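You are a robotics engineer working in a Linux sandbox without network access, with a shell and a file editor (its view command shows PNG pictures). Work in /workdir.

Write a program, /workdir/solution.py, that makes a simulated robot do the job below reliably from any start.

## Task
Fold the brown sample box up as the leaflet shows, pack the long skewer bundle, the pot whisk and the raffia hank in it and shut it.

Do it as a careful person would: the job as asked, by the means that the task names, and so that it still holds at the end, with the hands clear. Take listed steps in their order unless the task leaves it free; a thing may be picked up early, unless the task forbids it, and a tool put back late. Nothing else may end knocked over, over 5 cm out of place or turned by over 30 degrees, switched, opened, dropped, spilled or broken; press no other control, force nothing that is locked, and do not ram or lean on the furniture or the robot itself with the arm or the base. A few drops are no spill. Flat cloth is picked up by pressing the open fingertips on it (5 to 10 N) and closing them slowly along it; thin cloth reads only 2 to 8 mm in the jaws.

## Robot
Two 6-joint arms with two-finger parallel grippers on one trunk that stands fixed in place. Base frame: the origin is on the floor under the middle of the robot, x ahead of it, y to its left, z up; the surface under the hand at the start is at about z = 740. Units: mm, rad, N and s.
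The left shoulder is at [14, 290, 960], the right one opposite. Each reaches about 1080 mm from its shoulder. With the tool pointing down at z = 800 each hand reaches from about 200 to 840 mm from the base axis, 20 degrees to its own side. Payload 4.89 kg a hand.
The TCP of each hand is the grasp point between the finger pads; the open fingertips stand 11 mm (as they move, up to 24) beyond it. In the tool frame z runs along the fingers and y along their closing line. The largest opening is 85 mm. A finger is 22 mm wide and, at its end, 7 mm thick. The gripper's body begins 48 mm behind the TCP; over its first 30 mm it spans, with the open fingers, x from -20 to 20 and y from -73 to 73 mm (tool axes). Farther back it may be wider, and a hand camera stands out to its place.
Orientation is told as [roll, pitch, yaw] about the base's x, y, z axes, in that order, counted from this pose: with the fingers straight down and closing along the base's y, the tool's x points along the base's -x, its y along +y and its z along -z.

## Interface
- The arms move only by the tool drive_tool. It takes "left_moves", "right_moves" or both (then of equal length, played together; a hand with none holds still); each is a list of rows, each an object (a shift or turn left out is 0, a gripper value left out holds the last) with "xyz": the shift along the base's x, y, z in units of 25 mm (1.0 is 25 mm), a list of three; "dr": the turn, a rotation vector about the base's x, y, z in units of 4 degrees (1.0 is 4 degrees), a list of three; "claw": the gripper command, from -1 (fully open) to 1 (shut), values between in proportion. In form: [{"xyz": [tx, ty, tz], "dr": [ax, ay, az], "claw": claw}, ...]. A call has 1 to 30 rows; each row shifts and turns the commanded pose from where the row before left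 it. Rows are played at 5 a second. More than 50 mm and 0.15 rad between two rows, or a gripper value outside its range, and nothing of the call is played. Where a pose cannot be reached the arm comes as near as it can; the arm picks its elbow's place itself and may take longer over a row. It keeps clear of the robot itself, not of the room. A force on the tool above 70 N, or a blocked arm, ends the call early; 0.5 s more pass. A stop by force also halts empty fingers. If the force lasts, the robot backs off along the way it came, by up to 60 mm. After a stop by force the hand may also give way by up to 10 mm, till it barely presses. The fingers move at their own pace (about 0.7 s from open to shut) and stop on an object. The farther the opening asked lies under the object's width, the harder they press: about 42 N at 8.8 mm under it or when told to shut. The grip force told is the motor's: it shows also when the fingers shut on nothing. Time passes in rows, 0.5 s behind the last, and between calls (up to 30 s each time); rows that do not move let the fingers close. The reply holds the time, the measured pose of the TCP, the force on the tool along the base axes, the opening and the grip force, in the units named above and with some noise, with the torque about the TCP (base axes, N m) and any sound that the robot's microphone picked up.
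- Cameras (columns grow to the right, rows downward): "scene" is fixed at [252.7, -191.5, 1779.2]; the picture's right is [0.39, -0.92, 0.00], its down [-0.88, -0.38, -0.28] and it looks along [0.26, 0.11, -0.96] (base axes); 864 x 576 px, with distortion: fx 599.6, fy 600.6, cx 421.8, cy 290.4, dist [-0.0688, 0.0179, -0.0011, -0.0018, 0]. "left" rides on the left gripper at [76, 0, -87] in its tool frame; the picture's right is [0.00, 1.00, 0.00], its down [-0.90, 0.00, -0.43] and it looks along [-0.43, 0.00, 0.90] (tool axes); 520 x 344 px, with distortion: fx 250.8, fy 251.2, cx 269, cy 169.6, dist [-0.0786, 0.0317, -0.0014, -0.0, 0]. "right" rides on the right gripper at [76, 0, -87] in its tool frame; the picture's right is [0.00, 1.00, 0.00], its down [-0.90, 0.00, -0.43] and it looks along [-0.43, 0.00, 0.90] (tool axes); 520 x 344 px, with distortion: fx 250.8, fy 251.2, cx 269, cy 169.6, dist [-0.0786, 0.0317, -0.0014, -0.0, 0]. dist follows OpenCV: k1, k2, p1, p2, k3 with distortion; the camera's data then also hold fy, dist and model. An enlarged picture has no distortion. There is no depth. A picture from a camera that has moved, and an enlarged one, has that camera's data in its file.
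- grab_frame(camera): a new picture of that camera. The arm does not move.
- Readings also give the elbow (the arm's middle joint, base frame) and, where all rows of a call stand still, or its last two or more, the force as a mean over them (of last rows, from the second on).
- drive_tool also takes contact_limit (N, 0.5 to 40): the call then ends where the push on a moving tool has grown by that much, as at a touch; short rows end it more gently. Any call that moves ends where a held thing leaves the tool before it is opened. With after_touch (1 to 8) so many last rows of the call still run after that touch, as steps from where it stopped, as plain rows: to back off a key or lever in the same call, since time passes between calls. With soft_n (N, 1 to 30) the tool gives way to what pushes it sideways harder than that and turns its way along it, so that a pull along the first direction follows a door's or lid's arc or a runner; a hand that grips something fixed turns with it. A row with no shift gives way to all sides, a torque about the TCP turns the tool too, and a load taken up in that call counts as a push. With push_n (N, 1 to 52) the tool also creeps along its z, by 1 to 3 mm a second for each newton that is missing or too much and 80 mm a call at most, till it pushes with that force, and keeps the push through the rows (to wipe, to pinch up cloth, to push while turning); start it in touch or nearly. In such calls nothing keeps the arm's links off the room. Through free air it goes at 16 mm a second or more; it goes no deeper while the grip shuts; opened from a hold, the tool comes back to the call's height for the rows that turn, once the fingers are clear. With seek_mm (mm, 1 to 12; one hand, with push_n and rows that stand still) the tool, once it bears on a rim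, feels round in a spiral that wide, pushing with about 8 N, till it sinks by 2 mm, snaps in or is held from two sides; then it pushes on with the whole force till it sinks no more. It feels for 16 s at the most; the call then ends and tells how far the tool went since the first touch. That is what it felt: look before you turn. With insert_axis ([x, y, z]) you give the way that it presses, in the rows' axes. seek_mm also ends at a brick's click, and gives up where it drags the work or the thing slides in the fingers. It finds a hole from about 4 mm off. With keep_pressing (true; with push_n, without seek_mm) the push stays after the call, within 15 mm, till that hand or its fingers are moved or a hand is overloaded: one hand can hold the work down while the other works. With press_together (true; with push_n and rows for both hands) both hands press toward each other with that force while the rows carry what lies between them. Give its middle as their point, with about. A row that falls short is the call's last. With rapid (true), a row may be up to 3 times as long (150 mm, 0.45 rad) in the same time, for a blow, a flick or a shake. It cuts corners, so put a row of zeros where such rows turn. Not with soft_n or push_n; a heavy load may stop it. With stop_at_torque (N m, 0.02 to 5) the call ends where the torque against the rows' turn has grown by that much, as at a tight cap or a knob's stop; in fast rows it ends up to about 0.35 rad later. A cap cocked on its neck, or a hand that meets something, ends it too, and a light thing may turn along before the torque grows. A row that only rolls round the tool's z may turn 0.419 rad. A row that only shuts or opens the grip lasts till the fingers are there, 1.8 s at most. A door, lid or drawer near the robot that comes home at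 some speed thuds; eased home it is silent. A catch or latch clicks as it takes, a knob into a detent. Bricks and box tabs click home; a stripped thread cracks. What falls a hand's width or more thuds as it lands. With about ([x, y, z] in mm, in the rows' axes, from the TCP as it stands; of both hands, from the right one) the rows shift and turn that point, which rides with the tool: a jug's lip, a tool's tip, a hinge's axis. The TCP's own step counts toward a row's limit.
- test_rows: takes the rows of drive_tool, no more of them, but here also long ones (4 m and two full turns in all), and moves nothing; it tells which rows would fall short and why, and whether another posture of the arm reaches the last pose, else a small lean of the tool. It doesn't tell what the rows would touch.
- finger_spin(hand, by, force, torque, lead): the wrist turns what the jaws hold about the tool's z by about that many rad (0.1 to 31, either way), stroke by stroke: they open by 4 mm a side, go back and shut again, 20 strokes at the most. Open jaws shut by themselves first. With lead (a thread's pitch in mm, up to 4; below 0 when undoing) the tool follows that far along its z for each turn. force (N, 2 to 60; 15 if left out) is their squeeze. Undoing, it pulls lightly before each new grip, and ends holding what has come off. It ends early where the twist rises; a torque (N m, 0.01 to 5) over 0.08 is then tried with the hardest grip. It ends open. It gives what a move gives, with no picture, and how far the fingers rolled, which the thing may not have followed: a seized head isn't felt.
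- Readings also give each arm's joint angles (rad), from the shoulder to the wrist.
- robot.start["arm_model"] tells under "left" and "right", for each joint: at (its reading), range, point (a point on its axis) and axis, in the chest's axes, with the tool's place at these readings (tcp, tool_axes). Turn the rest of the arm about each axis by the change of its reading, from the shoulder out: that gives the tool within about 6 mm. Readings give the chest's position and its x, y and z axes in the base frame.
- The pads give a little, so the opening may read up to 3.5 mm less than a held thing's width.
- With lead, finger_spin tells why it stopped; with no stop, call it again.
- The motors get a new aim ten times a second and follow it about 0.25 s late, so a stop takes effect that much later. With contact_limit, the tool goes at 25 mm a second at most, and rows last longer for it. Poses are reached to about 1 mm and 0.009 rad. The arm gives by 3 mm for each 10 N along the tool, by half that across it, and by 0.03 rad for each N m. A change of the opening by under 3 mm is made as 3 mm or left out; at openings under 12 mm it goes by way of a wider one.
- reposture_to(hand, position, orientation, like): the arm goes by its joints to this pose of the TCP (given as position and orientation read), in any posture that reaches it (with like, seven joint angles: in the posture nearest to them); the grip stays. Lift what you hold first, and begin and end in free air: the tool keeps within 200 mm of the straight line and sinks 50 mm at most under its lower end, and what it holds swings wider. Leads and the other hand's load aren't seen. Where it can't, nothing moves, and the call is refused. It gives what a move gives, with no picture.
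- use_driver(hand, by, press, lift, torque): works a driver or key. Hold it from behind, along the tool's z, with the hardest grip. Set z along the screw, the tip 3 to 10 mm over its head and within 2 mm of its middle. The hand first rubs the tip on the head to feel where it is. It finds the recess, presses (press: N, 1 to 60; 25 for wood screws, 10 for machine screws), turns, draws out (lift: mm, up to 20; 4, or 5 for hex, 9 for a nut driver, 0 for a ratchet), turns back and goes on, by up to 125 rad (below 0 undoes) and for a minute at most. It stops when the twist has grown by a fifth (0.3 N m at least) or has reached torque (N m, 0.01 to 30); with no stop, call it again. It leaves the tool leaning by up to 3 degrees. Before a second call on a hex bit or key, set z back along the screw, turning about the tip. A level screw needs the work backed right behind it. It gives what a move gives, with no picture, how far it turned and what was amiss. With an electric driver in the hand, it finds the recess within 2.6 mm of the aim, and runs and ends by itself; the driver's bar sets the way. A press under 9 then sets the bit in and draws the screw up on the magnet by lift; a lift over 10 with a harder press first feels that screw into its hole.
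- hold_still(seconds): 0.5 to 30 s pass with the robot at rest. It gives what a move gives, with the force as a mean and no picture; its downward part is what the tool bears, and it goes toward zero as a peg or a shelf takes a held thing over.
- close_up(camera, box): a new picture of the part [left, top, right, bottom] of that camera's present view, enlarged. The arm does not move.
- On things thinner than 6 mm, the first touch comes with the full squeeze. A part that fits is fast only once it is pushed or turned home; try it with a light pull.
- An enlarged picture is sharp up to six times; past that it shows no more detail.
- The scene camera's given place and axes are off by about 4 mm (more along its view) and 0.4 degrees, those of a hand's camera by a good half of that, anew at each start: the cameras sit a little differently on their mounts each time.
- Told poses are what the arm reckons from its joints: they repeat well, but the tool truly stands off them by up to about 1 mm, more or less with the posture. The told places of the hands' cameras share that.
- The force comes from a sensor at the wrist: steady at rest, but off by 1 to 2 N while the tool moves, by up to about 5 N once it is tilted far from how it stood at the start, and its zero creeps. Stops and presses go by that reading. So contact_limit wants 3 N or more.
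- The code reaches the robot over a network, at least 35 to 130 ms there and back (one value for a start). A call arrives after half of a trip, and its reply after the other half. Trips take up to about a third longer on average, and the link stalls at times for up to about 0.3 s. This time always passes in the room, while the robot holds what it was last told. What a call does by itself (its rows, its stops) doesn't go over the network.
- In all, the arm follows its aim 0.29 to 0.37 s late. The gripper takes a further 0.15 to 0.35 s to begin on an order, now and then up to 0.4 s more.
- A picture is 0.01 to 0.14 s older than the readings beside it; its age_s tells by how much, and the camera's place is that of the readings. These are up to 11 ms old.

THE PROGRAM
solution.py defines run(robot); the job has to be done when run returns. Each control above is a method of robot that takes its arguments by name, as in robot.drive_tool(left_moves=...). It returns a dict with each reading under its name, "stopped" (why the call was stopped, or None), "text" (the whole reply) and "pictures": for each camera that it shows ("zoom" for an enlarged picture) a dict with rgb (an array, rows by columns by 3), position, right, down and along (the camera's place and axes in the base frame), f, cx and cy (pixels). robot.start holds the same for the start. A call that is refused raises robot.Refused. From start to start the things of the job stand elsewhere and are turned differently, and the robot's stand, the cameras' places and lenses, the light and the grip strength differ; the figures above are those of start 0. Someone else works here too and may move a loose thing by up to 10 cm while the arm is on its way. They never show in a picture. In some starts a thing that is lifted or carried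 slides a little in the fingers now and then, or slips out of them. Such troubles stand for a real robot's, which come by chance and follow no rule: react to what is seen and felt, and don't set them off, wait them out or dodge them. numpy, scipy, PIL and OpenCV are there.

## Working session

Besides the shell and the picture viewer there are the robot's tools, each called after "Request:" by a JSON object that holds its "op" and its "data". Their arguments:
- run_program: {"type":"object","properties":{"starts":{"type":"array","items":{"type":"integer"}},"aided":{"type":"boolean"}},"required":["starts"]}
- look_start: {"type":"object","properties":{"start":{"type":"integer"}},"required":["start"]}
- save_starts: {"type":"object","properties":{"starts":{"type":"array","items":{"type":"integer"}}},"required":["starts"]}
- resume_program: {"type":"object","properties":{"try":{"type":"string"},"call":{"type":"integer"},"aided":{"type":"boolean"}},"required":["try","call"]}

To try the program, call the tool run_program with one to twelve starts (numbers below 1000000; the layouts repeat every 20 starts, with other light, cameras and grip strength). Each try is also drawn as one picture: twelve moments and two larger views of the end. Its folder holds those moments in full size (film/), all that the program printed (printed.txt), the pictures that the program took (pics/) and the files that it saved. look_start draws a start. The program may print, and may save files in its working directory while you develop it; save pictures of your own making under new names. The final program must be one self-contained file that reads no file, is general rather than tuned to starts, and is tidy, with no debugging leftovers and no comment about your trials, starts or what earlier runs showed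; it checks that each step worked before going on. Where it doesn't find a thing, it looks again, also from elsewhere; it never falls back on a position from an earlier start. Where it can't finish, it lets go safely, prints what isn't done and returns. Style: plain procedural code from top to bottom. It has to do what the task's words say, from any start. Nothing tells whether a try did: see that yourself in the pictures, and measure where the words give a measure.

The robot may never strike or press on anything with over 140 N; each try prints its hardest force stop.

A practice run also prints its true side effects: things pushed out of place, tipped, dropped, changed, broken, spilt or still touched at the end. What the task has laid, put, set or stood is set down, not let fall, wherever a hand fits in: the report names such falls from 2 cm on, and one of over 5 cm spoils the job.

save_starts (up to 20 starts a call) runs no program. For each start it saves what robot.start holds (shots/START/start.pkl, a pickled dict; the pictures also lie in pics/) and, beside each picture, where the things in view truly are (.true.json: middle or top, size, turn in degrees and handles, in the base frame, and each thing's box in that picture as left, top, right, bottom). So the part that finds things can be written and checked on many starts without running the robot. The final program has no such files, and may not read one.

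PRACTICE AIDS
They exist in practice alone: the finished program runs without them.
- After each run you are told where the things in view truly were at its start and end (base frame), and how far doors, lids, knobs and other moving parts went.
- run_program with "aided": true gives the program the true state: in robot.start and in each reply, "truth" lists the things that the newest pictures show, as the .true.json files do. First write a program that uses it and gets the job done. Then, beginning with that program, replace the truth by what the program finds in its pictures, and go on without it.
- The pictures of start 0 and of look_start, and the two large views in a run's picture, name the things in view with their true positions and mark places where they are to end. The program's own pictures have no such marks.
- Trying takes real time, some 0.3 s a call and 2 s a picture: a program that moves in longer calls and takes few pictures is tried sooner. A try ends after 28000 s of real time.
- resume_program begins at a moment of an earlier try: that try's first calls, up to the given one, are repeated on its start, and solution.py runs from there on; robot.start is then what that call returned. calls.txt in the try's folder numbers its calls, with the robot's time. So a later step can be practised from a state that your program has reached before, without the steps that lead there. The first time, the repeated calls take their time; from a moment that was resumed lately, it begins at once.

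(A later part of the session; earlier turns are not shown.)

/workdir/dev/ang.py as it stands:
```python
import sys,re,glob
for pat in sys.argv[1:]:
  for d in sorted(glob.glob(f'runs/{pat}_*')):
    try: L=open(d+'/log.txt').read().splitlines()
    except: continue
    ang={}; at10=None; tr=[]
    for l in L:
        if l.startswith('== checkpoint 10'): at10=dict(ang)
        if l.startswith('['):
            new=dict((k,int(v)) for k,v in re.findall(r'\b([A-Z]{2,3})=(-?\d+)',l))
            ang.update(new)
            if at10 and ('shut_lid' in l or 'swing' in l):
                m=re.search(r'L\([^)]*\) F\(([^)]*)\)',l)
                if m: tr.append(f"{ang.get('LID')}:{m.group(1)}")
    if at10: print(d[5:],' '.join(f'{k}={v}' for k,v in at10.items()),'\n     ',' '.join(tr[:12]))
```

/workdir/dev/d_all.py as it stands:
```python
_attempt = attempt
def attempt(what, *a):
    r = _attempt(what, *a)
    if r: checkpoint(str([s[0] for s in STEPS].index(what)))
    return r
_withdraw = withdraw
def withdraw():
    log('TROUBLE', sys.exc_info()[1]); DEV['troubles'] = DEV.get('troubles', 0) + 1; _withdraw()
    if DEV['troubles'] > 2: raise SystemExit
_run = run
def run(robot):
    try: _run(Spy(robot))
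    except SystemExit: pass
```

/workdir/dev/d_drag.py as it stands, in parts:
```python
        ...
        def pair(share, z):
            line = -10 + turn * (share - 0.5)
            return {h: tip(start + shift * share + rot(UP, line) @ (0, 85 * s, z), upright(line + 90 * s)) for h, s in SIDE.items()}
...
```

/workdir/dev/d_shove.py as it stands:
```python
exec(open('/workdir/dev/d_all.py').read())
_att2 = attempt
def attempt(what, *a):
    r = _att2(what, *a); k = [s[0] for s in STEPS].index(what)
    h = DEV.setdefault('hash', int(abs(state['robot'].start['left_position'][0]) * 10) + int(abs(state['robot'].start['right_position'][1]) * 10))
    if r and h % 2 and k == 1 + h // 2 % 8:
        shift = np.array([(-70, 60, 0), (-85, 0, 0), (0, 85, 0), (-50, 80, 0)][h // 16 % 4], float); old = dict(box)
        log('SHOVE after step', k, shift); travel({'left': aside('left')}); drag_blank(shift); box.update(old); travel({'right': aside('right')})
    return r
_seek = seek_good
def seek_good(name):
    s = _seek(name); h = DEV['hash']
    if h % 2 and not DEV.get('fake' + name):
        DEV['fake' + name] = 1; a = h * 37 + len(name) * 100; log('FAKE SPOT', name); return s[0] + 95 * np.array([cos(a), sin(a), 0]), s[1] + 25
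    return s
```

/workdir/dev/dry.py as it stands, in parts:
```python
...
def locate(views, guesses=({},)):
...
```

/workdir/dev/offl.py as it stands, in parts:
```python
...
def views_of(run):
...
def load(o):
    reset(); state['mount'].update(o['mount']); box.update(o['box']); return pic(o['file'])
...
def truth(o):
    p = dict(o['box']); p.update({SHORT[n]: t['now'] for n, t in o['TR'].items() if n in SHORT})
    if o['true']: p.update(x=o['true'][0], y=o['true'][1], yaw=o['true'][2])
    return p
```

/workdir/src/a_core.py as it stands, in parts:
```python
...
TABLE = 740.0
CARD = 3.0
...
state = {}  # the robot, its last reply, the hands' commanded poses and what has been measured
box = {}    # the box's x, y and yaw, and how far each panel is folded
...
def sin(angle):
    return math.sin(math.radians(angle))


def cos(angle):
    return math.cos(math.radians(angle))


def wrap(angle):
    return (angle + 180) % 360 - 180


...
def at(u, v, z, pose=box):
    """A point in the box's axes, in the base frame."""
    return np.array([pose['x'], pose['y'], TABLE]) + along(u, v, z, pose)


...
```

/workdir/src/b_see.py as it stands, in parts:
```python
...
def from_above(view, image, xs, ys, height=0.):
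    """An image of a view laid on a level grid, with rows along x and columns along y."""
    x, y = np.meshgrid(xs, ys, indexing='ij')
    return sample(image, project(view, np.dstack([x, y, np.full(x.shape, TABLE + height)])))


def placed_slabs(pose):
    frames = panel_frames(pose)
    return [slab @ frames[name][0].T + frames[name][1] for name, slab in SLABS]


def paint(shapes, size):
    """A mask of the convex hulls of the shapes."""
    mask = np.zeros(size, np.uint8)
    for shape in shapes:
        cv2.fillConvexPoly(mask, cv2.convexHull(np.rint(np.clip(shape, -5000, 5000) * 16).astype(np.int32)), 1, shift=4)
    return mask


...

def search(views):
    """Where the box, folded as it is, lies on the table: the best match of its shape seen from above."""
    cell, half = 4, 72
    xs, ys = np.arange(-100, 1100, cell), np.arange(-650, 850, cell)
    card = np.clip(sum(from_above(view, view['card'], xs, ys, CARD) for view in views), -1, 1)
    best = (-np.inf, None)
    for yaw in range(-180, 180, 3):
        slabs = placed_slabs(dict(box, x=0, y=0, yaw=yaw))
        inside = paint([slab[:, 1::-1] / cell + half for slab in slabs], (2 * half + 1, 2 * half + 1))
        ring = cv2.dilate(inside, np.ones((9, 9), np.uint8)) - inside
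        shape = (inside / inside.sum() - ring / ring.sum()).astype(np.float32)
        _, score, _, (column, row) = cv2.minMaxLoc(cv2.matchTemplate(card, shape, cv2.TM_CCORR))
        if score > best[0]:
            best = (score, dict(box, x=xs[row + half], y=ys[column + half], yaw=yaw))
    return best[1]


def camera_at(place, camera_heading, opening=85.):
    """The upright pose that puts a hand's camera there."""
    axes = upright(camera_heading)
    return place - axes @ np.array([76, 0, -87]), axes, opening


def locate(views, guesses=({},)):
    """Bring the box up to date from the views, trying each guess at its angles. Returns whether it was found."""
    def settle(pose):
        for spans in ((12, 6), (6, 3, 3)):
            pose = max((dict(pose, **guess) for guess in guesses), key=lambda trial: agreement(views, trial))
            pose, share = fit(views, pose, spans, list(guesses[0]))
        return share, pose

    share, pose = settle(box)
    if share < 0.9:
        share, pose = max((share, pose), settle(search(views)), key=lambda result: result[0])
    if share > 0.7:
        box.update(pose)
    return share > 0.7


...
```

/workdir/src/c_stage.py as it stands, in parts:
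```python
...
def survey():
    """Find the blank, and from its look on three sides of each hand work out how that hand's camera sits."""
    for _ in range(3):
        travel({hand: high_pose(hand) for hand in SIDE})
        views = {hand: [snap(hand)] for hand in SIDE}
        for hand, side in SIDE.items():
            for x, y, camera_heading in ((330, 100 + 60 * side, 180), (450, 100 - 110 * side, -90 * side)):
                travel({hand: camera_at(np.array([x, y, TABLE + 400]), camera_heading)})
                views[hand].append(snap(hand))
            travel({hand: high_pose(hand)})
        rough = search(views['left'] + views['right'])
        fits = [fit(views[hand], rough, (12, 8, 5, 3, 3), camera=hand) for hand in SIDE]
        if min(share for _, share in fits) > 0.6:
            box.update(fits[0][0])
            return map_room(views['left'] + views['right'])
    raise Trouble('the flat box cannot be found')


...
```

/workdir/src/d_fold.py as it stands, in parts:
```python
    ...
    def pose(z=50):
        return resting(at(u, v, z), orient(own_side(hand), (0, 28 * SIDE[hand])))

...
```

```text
truly, at the end (base frame, mm): brown sample box inside top [470.0, 127.0, 743.0], turned -2.0 degrees; brown sample box wall top middle [468.0, 59.0, 779.0], turned to 93.7 degrees (shut 90.0, open 0.0); brown sample box front wall middle [468.0, 56.0, 761.0], turned to 89.2 degrees (shut 90.0, open 0.0); brown sample box lid flap middle [468.0, 67.0, 766.0], turned to 86.3 degrees (shut 90.0, open 0.0); brown sample box inner wall middle [468.0, 63.0, 761.0], turned to 85.2 degrees (shut 90.0, open 0.0); brown sample box back wall middle [472.0, 195.0, 761.0], turned to 86.6 degrees (shut 90.0, open 0.0); brown sample box lid middle [470.0, 132.0, 780.0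], turned to 92.8 degrees (shut 90.0, open 0.0); goods tray middle [473.0, -264.0, 746.0], turned -106.0 degrees; brown sample box left side middle [358.0, 128.0, 761.0], turned to 89.5 degrees (shut 90.0, open 0.0); brown sample box right side middle [581.0, 122.0, 761.0], turned to 91.8 degrees (shut 90.0, open 0.0); pink t-shirt middle [767.0, 401.0, 772.0], its own corners (two of the hem, then the upper outer ends) [[846.0, 405.0, 741.0], [774.0, 397.0, 741.0], [718.0, 499.0, 741.0], [822.0, 324.0, 741.0]], the middle of its top edge [683.0, 423.0, 745.0], 21% lying open; leaflet middle [790.0, 65.0, 873.0], turned -84.0 degrees; napkin middle [745.0, -300.0, 767.0], its own corners [[744.0, -337.0, 740.0], [794.0, -298.0, 741.0], [712.0, -174.0, 749.0], [644.0, -282.0, 740.0]], 22% lying open
truly, parts that move: brown sample box right back ear turns from 90 (shut) to 0 (open) degrees: 0 at the start, -78.9 to 172 on the way, 89.4 at the end; brown sample box right lid wing turns from 90 (shut) to 0 (open) degrees: 0 at the start, 0 to 167.5 on the way, 96.4 at the end; brown sample box back wall turns from 90 (shut) to 0 (open) degrees: -0 at the start, -0.1 to 91.2 on the way, 86.6 at the end; brown sample box right side turns from 90 (shut) to 0 (open) degrees: 0 at the start, 0 to 160.8 on the way, 91.8 at the end; brown sample box lid turns from 90 (shut) to 0 (open) degrees: 0 at the start, -0.1 to 92.9 on the way, 92.8 at the end; brown sample box lid flap turns from 90 (shut) to 0 (open) degrees: 0 at the start, 0 to 126.5 on the way, 86.3 at the end; brown sample box right front ear turns from 90 (shut) to 0 (open) degrees: 0 at the start, -78.9 to 172 on the way, 89.5 at the end; brown sample box front wall turns from 90 (shut) to 0 (open) degrees: -0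 at the start, -0 to 91.4 on the way, 89.2 at the end
The box is folded, packed and shut.

start 137: the program ran to its end; ended at 862 s after 350 calls; force stops 0; side effects: none; picture: runs/054_start137/film.png
truly, at the start (base frame, mm): brown sample box middle [468.0, 42.0, 741.0], turned -95.0 degrees; long skewer bundle middle [510.0, -238.0, 755.0], turned -92.0 degrees; brown sample box inside top [470.0, 42.0, 743.0], turned -95.0 degrees; pot whisk middle [570.0, -241.0, 753.0], turned -92.0 degrees; raffia hank middle [630.0, -242.0, 753.0], turned -92.0 degrees; goods tray middle [570.0, -240.0, 746.0], turned -92.0 degrees; brown sample box left back ear middle [567.0, 164.0, 741.0], turned to 0.0 degrees (shut 90.0, open 0.0); brown sample box left side middle [480.0, 172.0, 741.0], turned to 0.0 degrees (shut 90.0, open 0.0); napkin middle [845.0, -300.0, 767.0], its own corners [[844.0, -336.0, 740.0], [894.0, -298.0, 741.0], [812.0, -173.0, 749.0], [744.0, -282.0, 740.0]], 22% lying open; brown sample box left lid wing middle [652.0, 147.0, 741.0], turned to 0.0 degrees (shut 90.0, open 0.0); brown sample box back wall middle [556.0, 34.0, 741.0], turned to -0.0 degrees (shut 90.0, open 0.0); brown sample box left front ear middle [391.0, 180.0, 741.0], turned to 0.0 degrees (shut 90.0, open 0.0); brown sample box lid middle [638.0, 26.0, 741.0], turned to -0.0 degrees (shut 90.0, open 0.0); brown sample box right lid wing middle [630.0, -94.0, 741.0], turned to 0.0 degrees (shut 90.0, open 0.0); brown sample box right back ear middle [543.0, -96.0, 741.0], turned to 0.0 degrees (shut 90.0, open 0.0); brown sample box front wall middle [380.0, 50.0, 741.0], turned to -0.0 degrees (shut 90.0, open 0.0)
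truly, at the end (base frame, mm): brown sample box middle [523.0, 155.0, 741.0], turned -3.0 degrees; brown sample box inside top [523.0, 156.0, 743.0], turned -3.0 degrees; brown sample box wall top middle [520.0, 89.0, 779.0], turned to 92.2 degrees (shut 90.0, open 0.0); brown sample box front wall middle [520.0, 85.0, 761.0], turned to 89.2 degrees (shut 90.0, open 0.0); brown sample box lid flap middle [520.0, 97.0, 766.0], turned to 86.4 degrees (shut 90.0, open 0.0); brown sample box inner wall middle [520.0, 92.0, 761.0], turned to 86.8 degrees (shut 90.0, open 0.0); brown sample box back wall middle [527.0, 225.0, 761.0], turned to 86.6 degrees (shut 90.0, open 0.0); brown sample box lid middle [524.0, 162.0, 780.0], turned to 92.6 degrees (shut 90.0, open 0.0); goods tray middle [570.0, -240.0, 746.0], turned -92.0 degrees; brown sample box left lid wing middle [418.0, 164.0, 766.0], turned to 94.4 degrees (shut 90.0, open 0.0); brown sample box left side middle [412.0, 160.0, 761.0], turned to 89.5 degrees (shut 90.0, open 0.0); brown sample box right side middle [634.0, 149.0, 761.0], turned to 91.6 degrees (shut 90.0, open 0.0); pink t-shirt middle [867.0, 401.0, 772.0], its own corners (two of the hem, then the upper outer ends) [[946.0, 406.0, 741.0], [874.0, 397.0, 741.0], [818.0, 499.0, 741.0], [922.0, 324.0, 741.0]], the middle of its top edge [783.0, 423.0, 745.0], 21% lying open
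truly, parts that move: brown sample box left back ear turns from 90 (shut) to 0 (open) degrees: 0 at the start, -78.9 to 172 on the way, 89.2 at the end; brown sample box left side turns from 90 (shut) to 0 (open) degrees: 0 at the start, 0 to 161 on the way, 89.5 at the end; brown sample box left lid wing turns from 90 (shut) to 0 (open) degrees: 0 at the start, 0 to 164.3 on the way, 94.4 at the end; brown sample box back wall turns from 90 (shut) to 0 (open) degrees: -0 at the start, -0.1 to 91 on the way, 86.6 at the end; brown sample box left front ear turns from 90 (shut) to 0 (open) degrees: 0 at the start, -78.9 to 172 on the way, 89.5 at the end; brown sample box lid turns from 90 (shut) to 0 (open) degrees: -0 at the start, -0 to 93.2 on the way, 92.6 at the end; brown sample box right lid wing turns from 90 (shut) to 0 (open) degrees: 0 at the start, 0 to 167.9 on the way, 96.5 at the end; brown sample box right back ear turns from 90 (shut) to 0 (open) degrees: 0 at the start, -78.9 to 172 on the way, 89.3 at the end
The box is folded, packed and shut.

start 139: the program ran to its end; ended at 895 s after 362 calls; force stops 0; side effects: none; picture: runs/054_start139/film.png
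truly, at the start (base frame, mm): brown sample box middle [543.0, 142.0, 741.0], turned -166.0 degrees; long skewer bundle middle [476.0, -301.0, 755.0], turned -102.0 degrees; brown sample box inside top [543.0, 140.0, 743.0], turned -166.0 degrees; pot whisk middle [534.0, -314.0, 753.0], turned -102.0 degrees; raffia hank middle [593.0, -325.0, 753.0], turned -102.0 degrees; napkin middle [795.0, -350.0, 767.0], its own corners [[794.0, -386.0, 740.0], [844.0, -348.0, 741.0], [762.0, -223.0, 749.0], [694.0, -332.0, 740.0]], 22% lying open; goods tray middle [534.0, -313.0, 746.0], turned -102.0 degrees; brown sample box left side middle [669.0, 174.0, 741.0], turned to 0.0 degrees (shut 90.0, open 0.0); brown sample box left back ear middle [691.0, 89.0, 741.0], turned to 0.0 degrees (shut 90.0, open 0.0); brown sample box left front ear middle [647.0, 260.0, 741.0], turned to 0.0 degrees (shut 90.0, open 0.0); brown sample box back wall middle [565.0, 56.0, 741.0], turned to -0.0 degrees (shut 90.0, open 0.0); brown sample box front wall middle [521.0, 227.0, 741.0], turned to -0.0 degrees (shut 90.0, open 0.0); brown sample box wall top middle [515.0, 249.0, 741.0], turned to -0.0 degrees (shut 90.0, open 0.0); brown sample box inner wall middle [510.0, 270.0, 741.0], turned to 0.0 degrees (shut 90.0, open 0.0); brown sample box left lid wing middle [703.0, 3.0, 741.0], turned to 0.0 degrees (shut 90.0, open 0.0); leaflet middle [869.0, 9.0, 873.0], turned -88.0 degrees
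truly, at the end (base frame, mm): brown sample box middle [516.0, 152.0, 741.0], turned -3.0 degrees; brown sample box inside top [516.0, 154.0, 743.0], turned -3.0 degrees; brown sample box wall top middle [512.0, 86.0, 779.0], turned to 93.5 degrees (shut 90.0, open 0.0); brown sample box front wall middle [512.0, 83.0, 761.0], turned to 89.2 degrees (shut 90.0, open 0.0); brown sample box lid flap middle [512.0, 94.0, 767.0], turned to 86.5 degrees (shut 90.0, open 0.0); brown sample box inner wall middle [512.0, 90.0, 761.0], turned to 85.4 degrees (shut 90.0, open 0.0); brown sample box back wall middle [519.0, 222.0, 761.0], turned to 86.6 degrees (shut 90.0, open 0.0); brown sample box lid middle [516.0, 159.0, 781.0], turned to 92.4 degrees (shut 90.0, open 0.0); brown sample box left lid wing middle [410.0, 162.0, 767.0], turned to 94.9 degrees (shut 90.0, open 0.0); brown sample box left side middle [404.0, 158.0, 761.0], turned to 89.5 degrees (shut 90.0, open 0.0); brown sample box right side middle [626.0, 146.0, 761.0], turned to 91.3 degrees (shut 90.0, open 0.0); goods tray middle [534.0, -313.0, 746.0], turned -102.0 degrees; pink t-shirt middle [817.0, 351.0, 772.0], its own corners (two of the hem, then the upper outer ends) [[896.0, 356.0, 741.0], [824.0, 347.0, 741.0], [768.0, 449.0, 741.0], [872.0, 274.0, 741.0]], the middle of its top edge [733.0, 373.0, 745.0], 21% lying open; leaflet middle [869.0, 9.0, 873.0], turned -88.0 degrees
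truly, parts that move: brown sample box left side turns from 90 (shut) to 0 (open) degrees: 0 at the start, 0 to 161.1 on the way, 89.5 at the end; brown sample box left back ear turns from 90 (shut) to 0 (open) degrees: 0 at the start, -78.9 to 172 on the way, 89.2 at the end; brown sample box left front ear turns from 90 (shut) to 0 (open) degrees: 0 at the start, -78.9 to 172 on the way, 89.5 at the end; brown sample box back wall turns from 90 (shut) to 0 (open) degrees: -0 at the start, -0.1 to 91.2 on the way, 86.6 at the end; brown sample box front wall turns from 90 (shut) to 0 (open) degrees: -0 at the start, -0 to 90.9 on the way, 89.2 at the end; brown sample box wall top turns from 90 (shut) to 0 (open) degrees: -0 at the start, -0 to 98.1 on the way, 93.5 at the end; brown sample box inner wall turns from 90 (shut) to 0 (open) degrees: 0 at the start, 0 to 110.5 on the way, 85.4 at the end; brown sample box left lid wing turns from 90 (shut) to 0 (open) degrees: 0 at the start, 0 to 165.3 on the way, 94.9 at the end
The box is folded, packed and shut.

start 126: the program ran to its end; ended at 833 s after 335 calls; force stops 0; side effects: none; picture: runs/054_start126/film.png
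truly, at the start (base frame, mm): brown sample box middle [468.0, 125.0, 741.0], turned -96.0 degrees; long skewer bundle middle [491.0, -149.0, 755.0], turned 162.0 degrees; brown sample box inside top [470.0, 125.0, 743.0], turned -96.0 degrees; pot whisk middle [471.0, -206.0, 753.0], turned 162.0 degrees; raffia hank middle [454.0, -263.0, 753.0], turned 162.0 degrees; goods tray middle [472.0, -206.0, 746.0], turned 162.0 degrees; brown sample box back wall middle [556.0, 117.0, 741.0], turned to -0.0 degrees (shut 90.0, open 0.0); brown sample box left back ear middle [568.0, 246.0, 741.0], turned to 0.0 degrees (shut 90.0, open 0.0); brown sample box lid middle [638.0, 108.0, 741.0], turned to 0.0 degrees (shut 90.0, open 0.0); brown sample box left side middle [481.0, 255.0, 741.0], turned to 0.0 degrees (shut 90.0, open 0.0); brown sample box left lid wing middle [653.0, 229.0, 741.0], turned to 0.0 degrees (shut 90.0, open 0.0); brown sample box front wall middle [380.0, 134.0, 741.0], turned to -0.0 degrees (shut 90.0, open 0.0); brown sample box right back ear middle [542.0, -13.0, 741.0], turned to 0.0 degrees (shut 90.0, open 0.0); brown sample box right side middle [455.0, -5.0, 741.0], turned to 0.0 degrees (shut 90.0, open 0.0); brown sample box wall top middle [358.0, 136.0, 741.0], turned to -0.0 degrees (shut 90.0, open 0.0); brown sample box lid flap middle [717.0, 101.0, 741.0], turned to 0.0 degrees (shut 90.0, open 0.0)
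truly, at the end (base frame, mm): brown sample box middle [519.0, 132.0, 741.0], turned -2.0 degrees; brown sample box inside top [519.0, 133.0, 743.0], turned -2.0 degrees; brown sample box wall top middle [517.0, 66.0, 779.0], turned to 93.6 degrees (shut 90.0, open 0.0); brown sample box front wall middle [516.0, 62.0, 761.0], turned to 89.2 degrees (shut 90.0, open 0.0); brown sample box lid flap middle [517.0, 74.0, 766.0], turned to 86.2 degrees (shut 90.0, open 0.0); brown sample box back wall middle [521.0, 202.0, 761.0], turned to 86.6 degrees (shut 90.0, open 0.0); brown sample box inner wall middle [517.0, 69.0, 761.0], turned to 85.4 degrees (shut 90.0, open 0.0); goods tray middle [472.0, -206.0, 746.0], turned 162.0 degrees; brown sample box lid middle [519.0, 139.0, 780.0], turned to 92.8 degrees (shut 90.0, open 0.0); brown sample box left side middle [408.0, 135.0, 761.0], turned to 90.4 degrees (shut 90.0, open 0.0); brown sample box right side middle [630.0, 128.0, 761.0], turned to 90.0 degrees (shut 90.0, open 0.0); pink t-shirt middle [867.0, 401.0, 772.0], its own corners (two of the hem, then the upper outer ends) [[946.0, 406.0, 741.0], [874.0, 397.0, 741.0], [818.0, 499.0, 741.0], [922.0, 324.0, 741.0]], the middle of its top edge [783.0, 423.0, 745.0], 21% lying open
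truly, parts that move: brown sample box back wall turns from 90 (shut) to 0 (open) degrees: -0 at the start, -0.1 to 91 on the way, 86.6 at the end; brown sample box left back ear turns from 90 (shut) to 0 (open) degrees: 0 at the start, -78.9 to 172 on the way, 89.3 at the end; brown sample box lid turns from 90 (shut) to 0 (open) degrees: 0 at the start, -0.2 to 92.9 on the way, 92.8 at the end; brown sample box left side turns from 90 (shut) to 0 (open) degrees: 0 at the start, 0 to 161.2 on the way, 90.4 at the end; brown sample box left lid wing turns from 90 (shut) to 0 (open) degrees: 0 at the start, 0 to 167.2 on the way, 96.2 at the end; brown sample box front wall turns from 90 (shut) to 0 (open) degrees: -0 at the start, -0 to 90.9 on the way, 89.2 at the end; brown sample box right back ear turns from 90 (shut) to 0 (open) degrees: 0 at the start, -78.8 to 172 on the way, 89.2 at the end; brown sample box right side turns from 90 (shut) to 0 (open) degrees: 0 at the start, 0 to 160.6 on the way, 90 at the end
The box is folded, packed and shut.

start 123: the program ran to its end; ended at 837 s after 335 calls; force stops 0; side effects: none; picture: runs/054_start123/film.png
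truly, at the start (base frame, mm): brown sample box middle [473.0, 103.0, 741.0], turned -116.0 degrees; long skewer bundle middle [494.0, -312.0, 755.0], turned -49.0 degrees; brown sample box inside top [474.0, 102.0, 743.0], turned -116.0 degrees; pot whisk middle [541.0, -274.0, 753.0], turned -49.0 degrees; raffia hank middle [585.0, -234.0, 753.0], turned -49.0 degrees; goods tray middle [540.0, -273.0, 746.0], turned -49.0 degrees; brown sample box back wall middle [552.0, 65.0, 741.0], turned to -0.0 degrees (shut 90.0, open 0.0); brown sample box left back ear middle [608.0, 182.0, 741.0], turned to 0.0 degrees (shut 90.0, open 0.0); brown sample box left side middle [530.0, 221.0, 741.0], turned to 0.0 degrees (shut 90.0, open 0.0); brown sample box lid middle [627.0, 28.0, 741.0], turned to 0.0 degrees (shut 90.0, open 0.0); brown sample box left lid wing middle [682.0, 136.0, 741.0], turned to 0.0 degrees (shut 90.0, open 0.0); brown sample box front wall middle [393.0, 142.0, 741.0], turned to -0.0 degrees (shut 90.0, open 0.0); brown sample box left front ear middle [449.0, 259.0, 741.0], turned to 0.0 degrees (shut 90.0, open 0.0); brown sample box wall top middle [373.0, 151.0, 741.0], turned to -0.0 degrees (shut 90.0, open 0.0); brown sample box inner wall middle [353.0, 161.0, 741.0], turned to -0.0 degrees (shut 90.0, open 0.0); brown sample box right back ear middle [495.0, -52.0, 741.0], turned to 0.0 degrees (shut 90.0, open 0.0)
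truly, at the end (base frame, mm): brown sample box middle [520.0, 160.0, 741.0], turned -2.0 degrees; brown sample box inside top [520.0, 162.0, 743.0], turned -2.0 degrees; brown sample box wall top middle [518.0, 94.0, 779.0], turned to 91.1 degrees (shut 90.0, open 0.0); brown sample box front wall middle [518.0, 91.0, 761.0], turned to 89.2 degrees (shut 90.0, open 0.0); brown sample box lid flap middle [518.0, 102.0, 765.0], turned to 86.0 degrees (shut 90.0, open 0.0); brown sample box inner wall middle [518.0, 98.0, 761.0], turned to 87.9 degrees (shut 90.0, open 0.0); brown sample box back wall middle [522.0, 230.0, 761.0], turned to 86.7 degrees (shut 90.0, open 0.0); brown sample box lid middle [520.0, 167.0, 780.0], turned to 93.1 degrees (shut 90.0, open 0.0); goods tray middle [540.0, -273.0, 746.0], turned -49.0 degrees; brown sample box left side middle [408.0, 163.0, 761.0], turned to 89.5 degrees (shut 90.0, open 0.0); brown sample box right side middle [631.0, 157.0, 761.0], turned to 91.5 degrees (shut 90.0, open 0.0); pink t-shirt middle [867.0, 401.0, 772.0], its own corners (two of the hem, then the upper outer ends) [[946.0, 405.0, 741.0], [874.0, 397.0, 741.0], [818.0, 499.0, 741.0], [922.0, 324.0, 741.0]], the middle of its top edge [783.0, 423.0, 745.0], 21% lying open
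truly, parts that move: brown sample box back wall turns from 90 (shut) to 0 (open) degrees: -0 at the start, -0.1 to 91 on the way, 86.7 at the end; brown sample box left back ear turns from 90 (shut) to 0 (open) degrees: 0 at the start, -78.9 to 172 on the way, 89.2 at the end; brown sample box left side turns from 90 (shut) to 0 (open) degrees: 0 at the start, 0 to 161.2 on the way, 89.5 at the end; brown sample box lid turns from 90 (shut) to 0 (open) degrees: 0 at the start, 0 to 93.2 on the way, 93.1 at the end; brown sample box left lid wing turns from 90 (shut) to 0 (open) degrees: 0 at the start, 0 to 166.7 on the way, 95.9 at the end; brown sample box front wall turns from 90 (shut) to 0 (open) degrees: -0 at the start, -0 to 90.8 on the way, 89.2 at the end; brown sample box left front ear turns from 90 (shut) to 0 (open) degrees: 0 at the start, -78.9 to 172 on the way, 89.5 at the end; brown sample box wall top turns from 90 (shut) to 0 (open) degrees: -0 at the start, -0 to 98.7 on the way, 91.1 at the end
The box is folded, packed and shut.
```

```bash
cd /workdir
python3 dev/rep.py 054 | cut -c1-200; python3 dev/ang.py 054 | grep -v FS=; awk '/SHOVE/{f=1} f' runs/054_start133/log.txt | cut -c1-150 | head -30
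```

```text
_start123 cp ('11', '335') box 518.2,159.3,-1.6 maxerr 2 drag 1 cage 3 stops 0 notloc 0 sides 90 90 tucks 1 press 1 wings 96 96 flap 72 picks 3 lid 93 miss 0
_start126 cp ('11', '335') box 519.2,130.8,-1.9 maxerr 3 drag 1 cage 3 stops 0 notloc 0 sides 90 91 tucks 1 press 1 wings 96 96 flap 72 picks 3 lid 93 miss 0
_start131 cp ('11', '369') box 466.8,154.9,-0.5 maxerr 2 drag 1 cage 2 stops 0 notloc 0 sides 91 90 tucks 2 press 3 wings 95 95 flap 71 picks 3 lid 93 miss 0
_start133 cp ('8', '223') box 457.0,312.7,-186.0 maxerr 161 drag 2 cage 2 stops 0 notloc 0 sides 90 90 tucks 1 press 1 wings 97 94 flap 75 picks 0 lid  miss 0
      SHOVE after step 8 [-85.   0.   0.] ... 
        hands gap -44 palm/wrist ... 
      [232] hover:438 L(-34.8,-4.4,279.8) F(1,0,1) w85.1 R(-52.5,1 ...  the arm would m // stopped in row 11 (left hand): the arm was blocked (arm near the other arm); the commanded
      TROUBLE stopped in row 11 (left hand): the arm was blocked ( ... arm near the other arm); the commanded pose is now the measured one
        hands gap -33 wrist/wrist ... 
      [235] hover:438 L(-31.8,15.4,306.8) F(2,-4,1) w85.5 R(-53.0, ... he arm would mee // stopped in row 4 (left hand): the arm was blocked (hand on the other arm); the commanded p
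      TROUBLE stopped in row 4 (left hand): the arm was blocked (h ... and on the other arm); the commanded pose is now the measured one
        hands gap -1 pad/coup ... 
        hands gap -4 back/coup ... 
        hands gap -44 wrist/wrist ... 
      [238] hover:438 L(-31.2,18.3,339.4) F(1,-2,1) w85.1 R(-54.6, ... he arm would mee // stopped in row 3 (left hand): the arm was blocked (hand on the other arm); the commanded p
      TROUBLE stopped in row 3 (left hand): the arm was blocked (h ... and on the other arm); the commanded pose is now the measured one
        hands gap -1 coup/wrist ... 
        hands gap -2 pad/coup ... 
_start134 cp ('9', '240') box 478.9,154.7,-2.6 maxerr 3 drag 1 cage 2 stops 0 notloc 12 sides 89 92 tucks 1 press 1 wings 95 96 flap 75 picks 1 lid  miss 0
      TROUBLE the box cannot be made out ... 
      TROUBLE the box cannot be made out ... 
      TROUBLE the box cannot be made out ... 
_start135 cp ('11', '358') box 508.7,125.6,-0.7 maxerr 3 drag 3 cage 1 stops 0 notloc 0 sides 91 92 tucks 2 press 1 wings 95 95 flap 75 picks 3 lid 91 miss 1
      SHOVE after step 4 [ 0. 85.  0.] ... 
_start136 cp ('11', '303') box 468.1,126.0,-1.5 maxerr 4 drag 1 cage 0 stops 0 notloc 0 sides 90 91 tucks 1 press 1 wings 96 95 flap 71 picks 3 lid 93 miss 0
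_start137 cp ('11', '350') box 521.7,153.0,-2.9 maxerr 2 drag 3 cage 2 stops 0 notloc 0 sides 90 88 tucks 1 press 1 wings 97 94 flap 76 picks 3 lid 93 miss 0
      SHOVE after step 6 [-70.  60.   0.] ... 
_start139 cp ('11', '362') box 513.8,151.1,-3.2 maxerr 2 drag 3 cage 3 stops 0 notloc 0 sides 90 89 tucks 1 press 1 wings 97 95 flap 73 picks 3 lid 92 miss 0
      SHOVE after step 4 [-50.  80.   0.] ... 
_start140 cp ('11', '324') box 490.8,154.9,-0.0 maxerr 3 drag 3 cage 0 stops 0 notloc 0 sides 90 89 tucks 1 press 1 wings 96 95 flap 71 picks 3 lid 93 miss 0
      SHOVE after step 2 [ 0. 85.  0.] ... 
      13:-0,4,0 28:-0,5,1 42:1,4,1 51:1,2,3 58:-0,4,1 62:-0,7,3 68:0,7,4 74:-1,5,5 81:-2,5,10 93:-0,2,5 93:-0,1,0
      13:-0,2,0 28:0,3,1 43:1,2,2 51:0,2,2 59:-1,2,1 63:-1,5,3 69:-2,5,4 76:-0,3,4 82:-5,5,11 93:-2,0,7 93:-1,-0,-1
      13:-1,1,2 28:-0,1,1 43:1,2,1 51:-0,1,2 58:0,1,2 63:-0,5,4 69:1,4,5 75:0,2,5 81:-3,6,15 93:-1,-1,7 93:0,-1,-1
      11:-1,0,-1 26:-1,1,1 41:-1,1,2 50:0,-0,2 57:-1,1,0 61:-1,6,4 67:-0,5,4 74:-1,2,4 80:-4,5,14 92:-1,-2,6 92:-1,-1,-1
      11:3,3,2 26:5,3,2 41:4,3,4 49:3,0,4 57:2,3,2 62:2,6,5 67:3,6,6 74:3,4,6 78:-1,8,19 93:2,0,7 93:3,0,2
      13:-0,3,1 28:-1,4,0 43:0,3,1 51:1,2,2 58:-0,3,1 63:-0,5,2 68:0,5,4 75:-1,3,3 81:-3,6,11 93:-1,0,8 93:-0,0,-2
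      13:0,5,0 28:-1,5,1 42:-1,4,2 51:-0,3,2 58:-1,4,1 62:-0,8,4 68:-1,8,4 74:-0,6,4 81:-2,7,13 93:-1,1,6 93:-0,2,-1
      13:-1,3,-1 28:-1,3,0 43:-2,2,0 51:-3,2,1 58:-1,2,-0 62:-1,4,2 69:-2,4,2 75:-0,3,3 81:-3,6,11 93:-2,-0,6 93:-2,-0,-2
SHOVE after step 8 [-85.   0.   0.]
[224] attempt:1257 L(-9.2,319.8,279.3) F(-0,-0,0) w85.1 |d -0.1,-0.9,-0.1 
[225] drag_blank:560 R(8.5,-0.5,15.4) F(0,0,-0) w0.0/21N |d 0.1,-1.0,-0.1 
[226] drag_blank:561 R(8.8,-0.1,2.9) F(-3,-3,11) w0.0/29N |d 0.1,-0.8,-0.1 
[227] drag_blank:563 R(-88.0,-3.9,2.9) F(5,1,12) w0.0/29N |d -81.7,1.8,-3.0 
[228] drag_blank:565 R(-6.4,-0.7,17.2) F(0,1,-0) w0.0/21N |d 1.9,1.4,-2.9 
[229] attempt:1257 R(-9.2,-220.0,280.7) F(1,0,-0) w85.1 |d -82.9,1.8,-3.0 
[230] hover:438 L(-9.5,319.9,279.6) F(-0,-0,1) w85.1 R(0.6,-17.9,55.9) F(0,-1,1) w0.0/31N |d -83.1,1.4,-2.9 
  [231] LOCATE True 0.71 at 457.0,312.7,-186.0 err 25.2,161.1,179.7 
  hands gap -44 palm/wrist
[232] hover:438 L(-34.8,-4.4,279.8) F(1,0,1) w85.1 R(-52.5,110.5,90.6) F(0,-0,0) w0.0/30N |d -25.2,-161.1,-179.7  // left hand out of reach, approache
TROUBLE stopped in row 11 (left hand): the arm was blocked (arm near the other arm); the commanded pose is now the measured one
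[233] withdraw:1116 L(-35.2,-4.3,310.1) F(-0,-0,0) w85.1 |d -25.2,-161.1,-179.7 
[234] withdraw:1116 R(-53.4,110.5,230.1) F(-0,0,0) w0.0/30N |d -25.2,-161.1,-179.7 
  hands gap -33 wrist/wrist
[235] hover:438 L(-31.8,15.4,306.8) F(2,-4,1) w85.5 R(-53.0,103.5,218.1) F(-2,4,-0) w0.0/30N |d -25.2,-161.1,-179.7  // left hand out of reach, approa
TROUBLE stopped in row 4 (left hand): the arm was blocked (hand on the other arm); the commanded pose is now the measured one
  hands gap -1 pad/coup
[236] withdraw:1116 L(-31.4,17.0,336.5) F(-0,0,0) w85.1 |d -25.2,-161.1,-179.7 
  hands gap -4 back/coup
[237] withdraw:1116 R(-53.1,104.4,244.0) F(-2,-1,-8) w0.0/30N |d -25.2,-161.1,-179.7 
  hands gap -44 wrist/wrist
[238] hover:438 L(-31.2,18.3,339.4) F(1,-2,1) w85.1 R(-54.6,103.4,242.9) F(-1,1,-2) w0.0/30N |d -25.2,-161.1,-179.7  // left hand out of reach, approa
TROUBLE stopped in row 3 (left hand): the arm was blocked (hand on the other arm); the commanded pose is now the measured one
  hands gap -1 coup/wrist
[239] withdraw:1116 L(-31.1,18.6,369.3) F(-0,-0,0) w85.1 |d -25.2,-161.1,-179.7 
  hands gap -2 pad/coup
[240] withdraw:1116 R(-54.7,104.7,271.9) F(-1,1,-2) w0.0/30N |d -25.2,-161.1,-179.7 
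```

```bash
cd /workdir; grep -n -A22 -m1 "SHOVE" runs/054_start134/log.txt | cut -c1-150; echo ...; grep -B14 -m1 TROUBLE runs/054_start134/log.txt | cut -c1-150
```

```text
...
[258] set_down:993 R(45.4,-33.6,24.6) F(0,0,-0) w22.7/33N |d -1.7,1.5,0.4  // stopped in row 10 (right hand): the force on the tool changed by as much
[259] set_down:995 R(45.1,-36.1,53.9) F(1,0,-2) w22.7/33N |d -1.7,1.5,0.4 
[260] put_in:1017 R(30.9,-401.8,54.3) F(1,0,-2) w22.7/33N |d -15.5,-233.5,2.7 BW=33
[261] set_down:993 R(31.7,-402.2,5.0) F(0,0,-1) w22.7/32N |d -15.5,-233.5,2.7  // stopped in row 13 (right hand): the force on the tool changed by as 
[262] set_down:997 R(30.8,-402.1,6.4) F(0,-0,-1) w28.4 |d -15.5,-233.5,2.7 
[263] set_down:998 R(31.2,-401.8,66.6) F(0,1,-1) w28.4 |d -15.5,-233.5,2.7 
[264] hover:438 L(-10.0,319.9,280.4) F(1,0,1) w85.3 R(-0.8,0.2,190.4) F(0,0,-1) w85.3 |d -15.7,-233.5,2.7 
  [265] LOCATE False 0.17 at 478.9,154.7,-2.6 err 15.7,233.5,-2.7 
[266] look:428 L(0.1,223.6,283.2) F(0,0,0) w85.3 |d -15.7,-233.5,2.7 
  [267] LOCATE False 0.53 at 478.9,154.7,-2.6 err 15.7,233.5,-2.7 
[268] look:428 L(-49.9,223.1,362.8) F(1,1,0) w85.3 |d -15.7,-233.5,2.7 
  [269] LOCATE False 0.39 at 478.9,154.7,-2.6 err 15.7,233.5,-2.7 
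[270] look:428 L(40.2,223.6,422.6) F(0,0,-0) w85.3 |d -15.7,-233.5,2.7 
  [271] LOCATE False 0.51 at 478.9,154.7,-2.6 err 15.7,233.5,-2.7 
TROUBLE the box cannot be made out
```

```bash
cd /workdir; awk '/checkpoint 9/{f=1} f' runs/054_start134/log.txt | cut -c1-150 | head -22; grep -B3 -A6 MISSED runs/054_start135/log.txt | cut -c1-130; cat dev/offl.py; cat dev/t_goods.py; grep -h "SPOT.* z[56][0-9] " runs/049_*/log.txt runs/051_*/log.txt runs/054_*/log.txt | awk '{print $3, $(NF-2)}' | sort | awk '{a[$1]=a[$1]" "$2} END{for(k in a) print k, a[k]}'
```

```text
== checkpoint 9 call 240 t=657.6
[241] hover:438 L(-9.9,320.3,279.3) F(0,-0,1) w85.3 R(0.5,0.4,189.7) F(1,0,-1) w85.3 |d -3.5,2.3,0.3 
  [242] LOCATE True 1.00 at 479.0,154.7,-2.6 err 2.0,-1.5,-0.4 
[244] seek_good:955 R(-73.9,-427.6,381.1) F(0,0,-1) w85.3 |d -1.9,1.6,0.4 
  [245] SPOT skewer bundle uv [  32. -405.] a -42 err 2,-3,0 z15 tilt0
[246] pick:973 R(32.4,-403.6,169.9) F(0,0,-1) w85.3 |d -2.0,1.3,0.3 
  [247] SPOT skewer bundle uv [  32. -403.] a -42 err 2,-1,0 z15 tilt0
[248] pick:981 R(31.5,-401.7,70.0) F(1,0,-1) w47.2 |d -2.0,1.3,0.3 
[249] pick:982 R(32.3,-401.9,7.7) F(1,-0,-1) w47.2 |d -2.3,1.3,0.6 
[250] pick:984 R(32.4,-401.8,7.7) F(1,0,-1) w22.7/32N |d -2.3,1.3,0.6 
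[251] pick:987 R(32.1,-401.8,55.0) F(1,0,-2) w22.7/33N |d -2.0,1.3,0.3 
  [252] LOCATE True 1.00 at 479.0,154.7,-2.6 err 2.0,-1.3,-0.3 
[253] put_in:1010 R(0.1,-33.7,55.1) F(1,1,-1) w22.7/33N |d -2.0,1.5,0.4 
  [254] LOCATE True 0.09 at 478.9,154.7,-2.6 err 1.9,-1.5,-0.4 
[255] put_in:1010 R(0.1,-33.8,55.1) F(1,-0,-1) w22.7/33N |d -1.9,1.5,0.4 
  [256] SPOT skewer bundle uv [-45. -34.] a 180 err -44,2,0 z63 tilt1
[257] put_in:1015 R(45.0,-33.6,55.3) F(0,-0,-2) w22.7/32N |d -1.9,1.5,0.4 
[258] set_down:993 R(45.4,-33.6,24.6) F(0,0,-0) w22.7/33N |d -1.7,1.5,0.4  // stopped in row 10 (right hand): the force on the tool changed by as much
[259] set_down:995 R(45.1,-36.1,53.9) F(1,0,-2) w22.7/33N |d -1.7,1.5,0.4 
[260] put_in:1017 R(30.9,-401.8,54.3) F(1,0,-2) w22.7/33N |d -15.5,-233.5,2.7 BW=33
[261] set_down:993 R(31.7,-402.2,5.0) F(0,0,-1) w22.7/32N |d -15.5,-233.5,2.7  // stopped in row 13 (right hand): the force on the tool changed by as 
[262] set_down:997 R(30.8,-402.1,6.4) F(0,-0,-1) w28.4 |d -15.5,-233.5,2.7 
  [289] SPOT pot whisk uv [  17. -372.] a -93 err -3,-1,0 z13 tilt0
FAKE SPOT pot whisk
[290] pick:973 R(-7.4,-463.8,169.9) F(-0,1,-1) w85.0 |d 0.1,-1.8,0.7 
  [291] SPOT pot whisk None MISSED [523.0, -241.0, 753.0]
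[292] hover:438 L(-10.3,320.1,280.2) F(-0,-0,-0) w85.0 R(-0.6,-0.8,190.2) F(0,0,-1) w85.0 |d -0.3,-1.8,0.4 
  [293] LOCATE True 1.00 at 508.3,130.0,-0.6 err 0.7,2.0,-0.4 
  [294] SPOT skewer bundle uv [ -7. -34.] a 180 err 0,2,-1 z14 tilt0
[295] seek_good:955 R(-119.8,-401.4,382.2) F(-1,0,-1) w85.0 |d -0.7,-2.0,0.4 
  [296] SPOT pot whisk uv [  16. -371.] a -93 err -3,0,0 z13 tilt0
[297] pick:973 R(14.9,-370.8,169.5) F(-1,-0,-1) w85.0 |d -0.8,-2.0,0.6 
import sys, json, pickle, glob, time
from PIL import Image
for f in sorted(glob.glob('/workdir/src/[a-z]_*.py')): exec(compile(open(f).read(), f, 'exec'))
np.set_printoptions(suppress=True, precision=2, linewidth=200)
class Fake:
    def __init__(s, pics): s.p = pics
    def grab_frame(s, camera): return {'pictures': s.p}
def reset():
    state.setdefault('gain', {'left': 1., 'right': 1., 'scene': 1.}); state.update(clicks=0, rise={'left':0.,'right':0.}, mount={c: np.zeros(6) for c in ('left', 'right', 'scene')}); box.clear(); box.update({n: 0. for n in PANELS}, x=0., y=0., yaw=0.)
def shot(i):
    s = pickle.load(open(f'/workdir/shots/{i}/start.pkl', 'rb')); state['robot'] = Fake(s['pictures']); reset()
    T = {}
    for c in ('scene', 'left', 'right'):
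        for t in json.load(open(f'/workdir/shots/{i}/pics/000_{c}.true.json'))['things']: T[t['name'].replace('brown sample box ', '')] = t
    return {c: snap(c) for c in ('scene', 'left', 'right')}, T
def pic(path):
    c = json.load(open(path.replace('.png', '.json'))); c['rgb'] = np.array(Image.open(path).convert('RGB'))
    cam = path[:-4].split('_')[-1]; state['robot'] = Fake({cam: c}); return snap(cam)
def overlay(view, pose, k=2, span=3):
    im = cv2.resize(np.clip(view['rgb'], 0, 255).astype(np.uint8), None, fx=k, fy=k, interpolation=cv2.INTER_CUBIC)
    for p in outline_points(view, pose)[2]: cv2.circle(im, tuple(np.rint((p + .5) * k - .5).astype(int).tolist()), 1, (255, 0, 255), -1)
    for p in find_edges(view, pose, span)[2]: cv2.circle(im, tuple(np.rint((p + .5) * k - .5).astype(int).tolist()), 0, (0, 255, 0), -1)
    return im
def sheet(ims, nc, out='/workdir/v/m.png'):
    h = max(i.shape[0] for i in ims); w = max(i.shape[1] for i in ims); M = np.zeros((h * ((len(ims) + nc - 1) // nc), w * nc, 3), np.uint8)
    for k, i in enumerate(ims): M[k // nc * h:k // nc * h + i.shape[0], k % nc * w:k % nc * w + i.shape[1]] = i
    Image.fromarray(M).save(out)
def views_of(run):
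    d = glob.glob(f'/workdir/runs/{run}*')[0]; out = []
    fs = [f for f in sorted(glob.glob(d + '/pics/*.png'), key=lambda f: int(f.split('/')[-1].split('_')[0])) if not f.split('/')[-1].startswith('000')]
    with open(d + '/views.pkl', 'rb') as f:
        while True:
            try: out.append(pickle.load(f))
            except EOFError: break
    for o, f in zip(out, fs[len(fs) - len(out):]): o['file'] = f
    return out
def load(o):
    reset(); state['mount'].update(o['mount']); box.update(o['box']); return pic(o['file'])
SHORT = {'left side': 'near side', 'right side': 'far side', 'left front ear': 'near front ear', 'right front ear': 'far front ear', 'left back ear': 'near back ear', 'right back ear': 'far back ear', 'front wall': 'front wall', 'wall top': 'wall top', 'inner wall': 'inner wall', 'back wall': 'back wall', 'lid': 'lid', 'left lid wing': 'near wing', 'right lid wing': 'far wing', 'lid flap': 'flap'}
def truth(o):
    p = dict(o['box']); p.update({SHORT[n]: t['now'] for n, t in o['TR'].items() if n in SHORT})
    if o['true']: p.update(x=o['true'][0], y=o['true'][1], yaw=o['true'][2])
    return p
exec(open('/workdir/dev/offl.py').read())
src=open('/workdir/src/e_pack.py').read(); a=src.index('def spot_good'); b=src.index('def in_box_axes')
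import re
exec(re.sub(r"return \(place, angle\) if certainty.*","return place, angle, certainty",src[a:b]))
for run in sys.argv[1:]:
    hit={n:[] for n in GOODS}; false={n:[0] for n in GOODS}; errs=[]
    for o in views_of(run):
        w=o['where'].split(':')[0]
        if o['camera']!='right' or w not in ('pack','seek_good'): continue
        v=load(o)
        for n in GOODS:
            t=o['TR'].get('long skewer bundle' if 'skewer' in n else n)
            place,reach=(at(0,0,0),130) if w=='pack' else (v['position']+(200,0,0),330)
            p,a,c=spot_good(v,n,place,reach)
            if 0.3<c<0.6 or (c<0.3 and t and np.hypot(*(p[:2]-t["centre"][:2]))<20): print("  weak",o["n"],w,n,round(float(c),2))
            if t and np.hypot(*(p[:2]-t['centre'][:2]))<20: hit[n].append(c); errs.append((round(np.hypot(*(p[:2]-t['centre'][:2]))),round(abs(wrap(2*(a-t['yaw'])))/2),n[:3]))
            else: false[n].append(c)
    print(run,{n[:3]:(round(float(min(hit[n])),2),round(float(max(false[n])),2)) for n in GOODS},max(errs),max(errs,key=lambda e:e[1]))
raffia  5,-0,1 5,0,0 5,0,1 5,1,0 5,1,0 6,0,0 6,0,1 6,0,1 6,1,0 6,1,1 6,1,1 7,-0,0 7,-1,1 7,-2,0 7,0,0 7,0,0 7,0,1 7,1,0 7,1,1 7,2,0 7,2,1 8,-0,0
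pot  2,-1,-1 2,2,0 3,-0,-1 3,-1,-2 3,2,2 3,3,2 4,-0,-1 4,-0,0 4,-1,-1 4,0,0 4,1,-1 4,1,0 4,1,0 4,2,2 5,2,1 6,-0,0 6,2,0 7,-1,0 7,1,0 7,1,0 8,-0,0 8,0,1
skewer  -44,2,0 6,-0,0 6,-1,0 6,0,0 6,0,0 6,0,0 7,-1,0 7,0,0 7,0,0 7,0,0 7,0,0 7,1,0 7,1,0 7,1,0 7,1,0 7,1,0 7,2,0 8,-0,0 8,-1,0 8,-1,1 8,0,0 8,0,0 9,-0,0
```

```bash
cd /workdir; cat > dev/t_moved.py <<'EOF'
"""re-find the box from a wrong belief: t_moved.py runs..."""
exec(open('/workdir/dev/offl.py').read())
import multiprocessing as mp, collections
cv2.setNumThreads(1)
def job(a):
    o, seed = a; rng = np.random.default_rng(seed); v = load(o); t = truth(o)
    d = rng.uniform(0, 360); r = rng.uniform(30, 100) * FAR
    box.update(x=box['x'] + r * cos(d), y=box['y'] + r * sin(d), yaw=box['yaw'] + rng.uniform(-25, 25) * FAR)
    t0 = time.time(); ok = locate([v]); e = np.hypot(box['x'] - t['x'], box['y'] - t['y'])
    return o['file'][14:29], o['n'], o['where'].split(':')[0], ok, round(e), round(wrap(box['yaw'] - t['yaw'])), time.time() - t0
FAR = 1
if __name__ == '__main__':
    J = [(o, k) for run in sys.argv[1:] for k, o in enumerate(views_of(run)) if o['where'].split(':')[0] in ('hover', 'put_in') and o['true'] and o['true'][4] == o['n'] and (o['where'].startswith('hover') or o['camera'] == 'left')]
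    with mp.Pool() as p: R = p.map(job, J)
    print(collections.Counter('good' if r[3] and r[4] < 7 else 'FALSE' if r[3] else 'none' for r in R), 'max time', round(max(r[-1] for r in R), 1))
    print([r[:6] for r in R if not (r[3] and r[4] < 7)][:14])
EOF
nproc; time python3 dev/t_moved.py 054_start123 054_start131 054_start136 051_start125 051_start138
```

```text
2
Counter({'good': 56, 'none': 27, 'FALSE': 17}) max time 2.5
[('054_start123/pi', 232, 'hover', np.False_, 51, -12), ('054_start123/pi', 252, 'hover', np.False_, 91, -14), ('054_start123/pi', 264, 'put_in', np.False_, 32, -22), ('054_start123/pi', 272, 'hover', np.False_, 82, 14), ('054_start123/pi', 282, 'put_in', np.False_, 77, -22), ('054_start123/pi', 284, 'put_in', np.False_, 41, 0), ('054_start123/pi', 292, 'hover', np.False_, 68, 18), ('054_start123/pi', 312, 'hover', np.False_, 98, 9), ('054_start123/pi', 315, 'hover', np.False_, 96, 1), ('054_start131/pi', 248, 'hover', np.False_, 92, -14), ('054_start131/pi', 264, 'hover', np.True_, 167, -180), ('054_start131/pi', 285, 'hover', np.False_, 82, 14), ('054_start131/pi', 295, 'put_in', np.True_, 67, -180), ('054_start131/pi', 306, 'hover', np.True_, 67, -180)]
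real	1m24.141s
user	2m40.980s
sys	0m1.740s
```

```bash
cd /workdir; python3 - <<'EOF'
p='src/b_see.py'; s=open(p).read()
i=s.index('def search(views):'); j=s.index('def camera_at(')
s=s[:i]+'''def search(views, pose, turn):
    """Where the box lies, turned by at most that much from the pose: the best match of the table that it would hide."""
    cell, half = 4, 72
    xs, ys = np.arange(-100, 1100, cell), np.arange(-650, 850, cell)
    card = np.clip(sum(from_above(view, view['card'], xs, ys, CARD) for view in views), -1, 1)
    eye = views[0]['position']
    best = (-np.inf, None)
    for yaw in pose['yaw'] + np.arange(-turn, turn, 3):
        rays = [slab - eye for slab in placed_slabs(dict(pose, yaw=yaw))]
        hidden = [eye + ray * (TABLE + CARD - eye[2]) / ray[:, 2:] - at(0, 0, 0, pose) for ray in rays]
        inside = paint([shape[:, 1::-1] / cell + half for shape in hidden], (2 * half + 1, 2 * half + 1))
        ring = cv2.dilate(inside, np.ones((9, 9), np.uint8)) - inside
        shape = (inside / inside.sum() - ring / ring.sum()).astype(np.float32)
        _, score, _, (column, row) = cv2.minMaxLoc(cv2.matchTemplate(card, shape, cv2.TM_CCORR))
        if score > best[0]:
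            best = (score, dict(pose, x=xs[row + half], y=ys[column + half], yaw=wrap(yaw)))
    return best[1]


'''+s[j:]
s=s.replace('''        share, pose = max((share, pose), settle(search(views)), key=lambda result: result[0])
    if share > 0.7:
        box.update(pose)
    return share > 0.7''','''        share, pose = max((share, pose), settle(search(views, search(views, box, 60), 15)), key=lambda pair: pair[0])
    if share > 0.8:
        box.update(pose)
    return share > 0.8''')
open(p,'w').write(s)
p='src/c_stage.py'; s=open(p).read()
s=s.replace("search(views['left'] + views['right'])","search(views['left'] + views['right'], box, 180)")
open(p,'w').write(s)
EOF
time python3 dev/t_moved.py 054_start123 054_start131 054_start136 051_start125 051_start138
```

```text
Counter({'good': 97, 'none': 3}) max time 1.9
[('054_start123/pi', 264, 'put_in', np.False_, 32, -22), ('054_start131/pi', 297, 'put_in', np.False_, 40, 1), ('051_start138/pi', 243, 'put_in', np.False_, 69, 1)]
real	1m3.806s
user	2m0.619s
sys	0m1.842s
```

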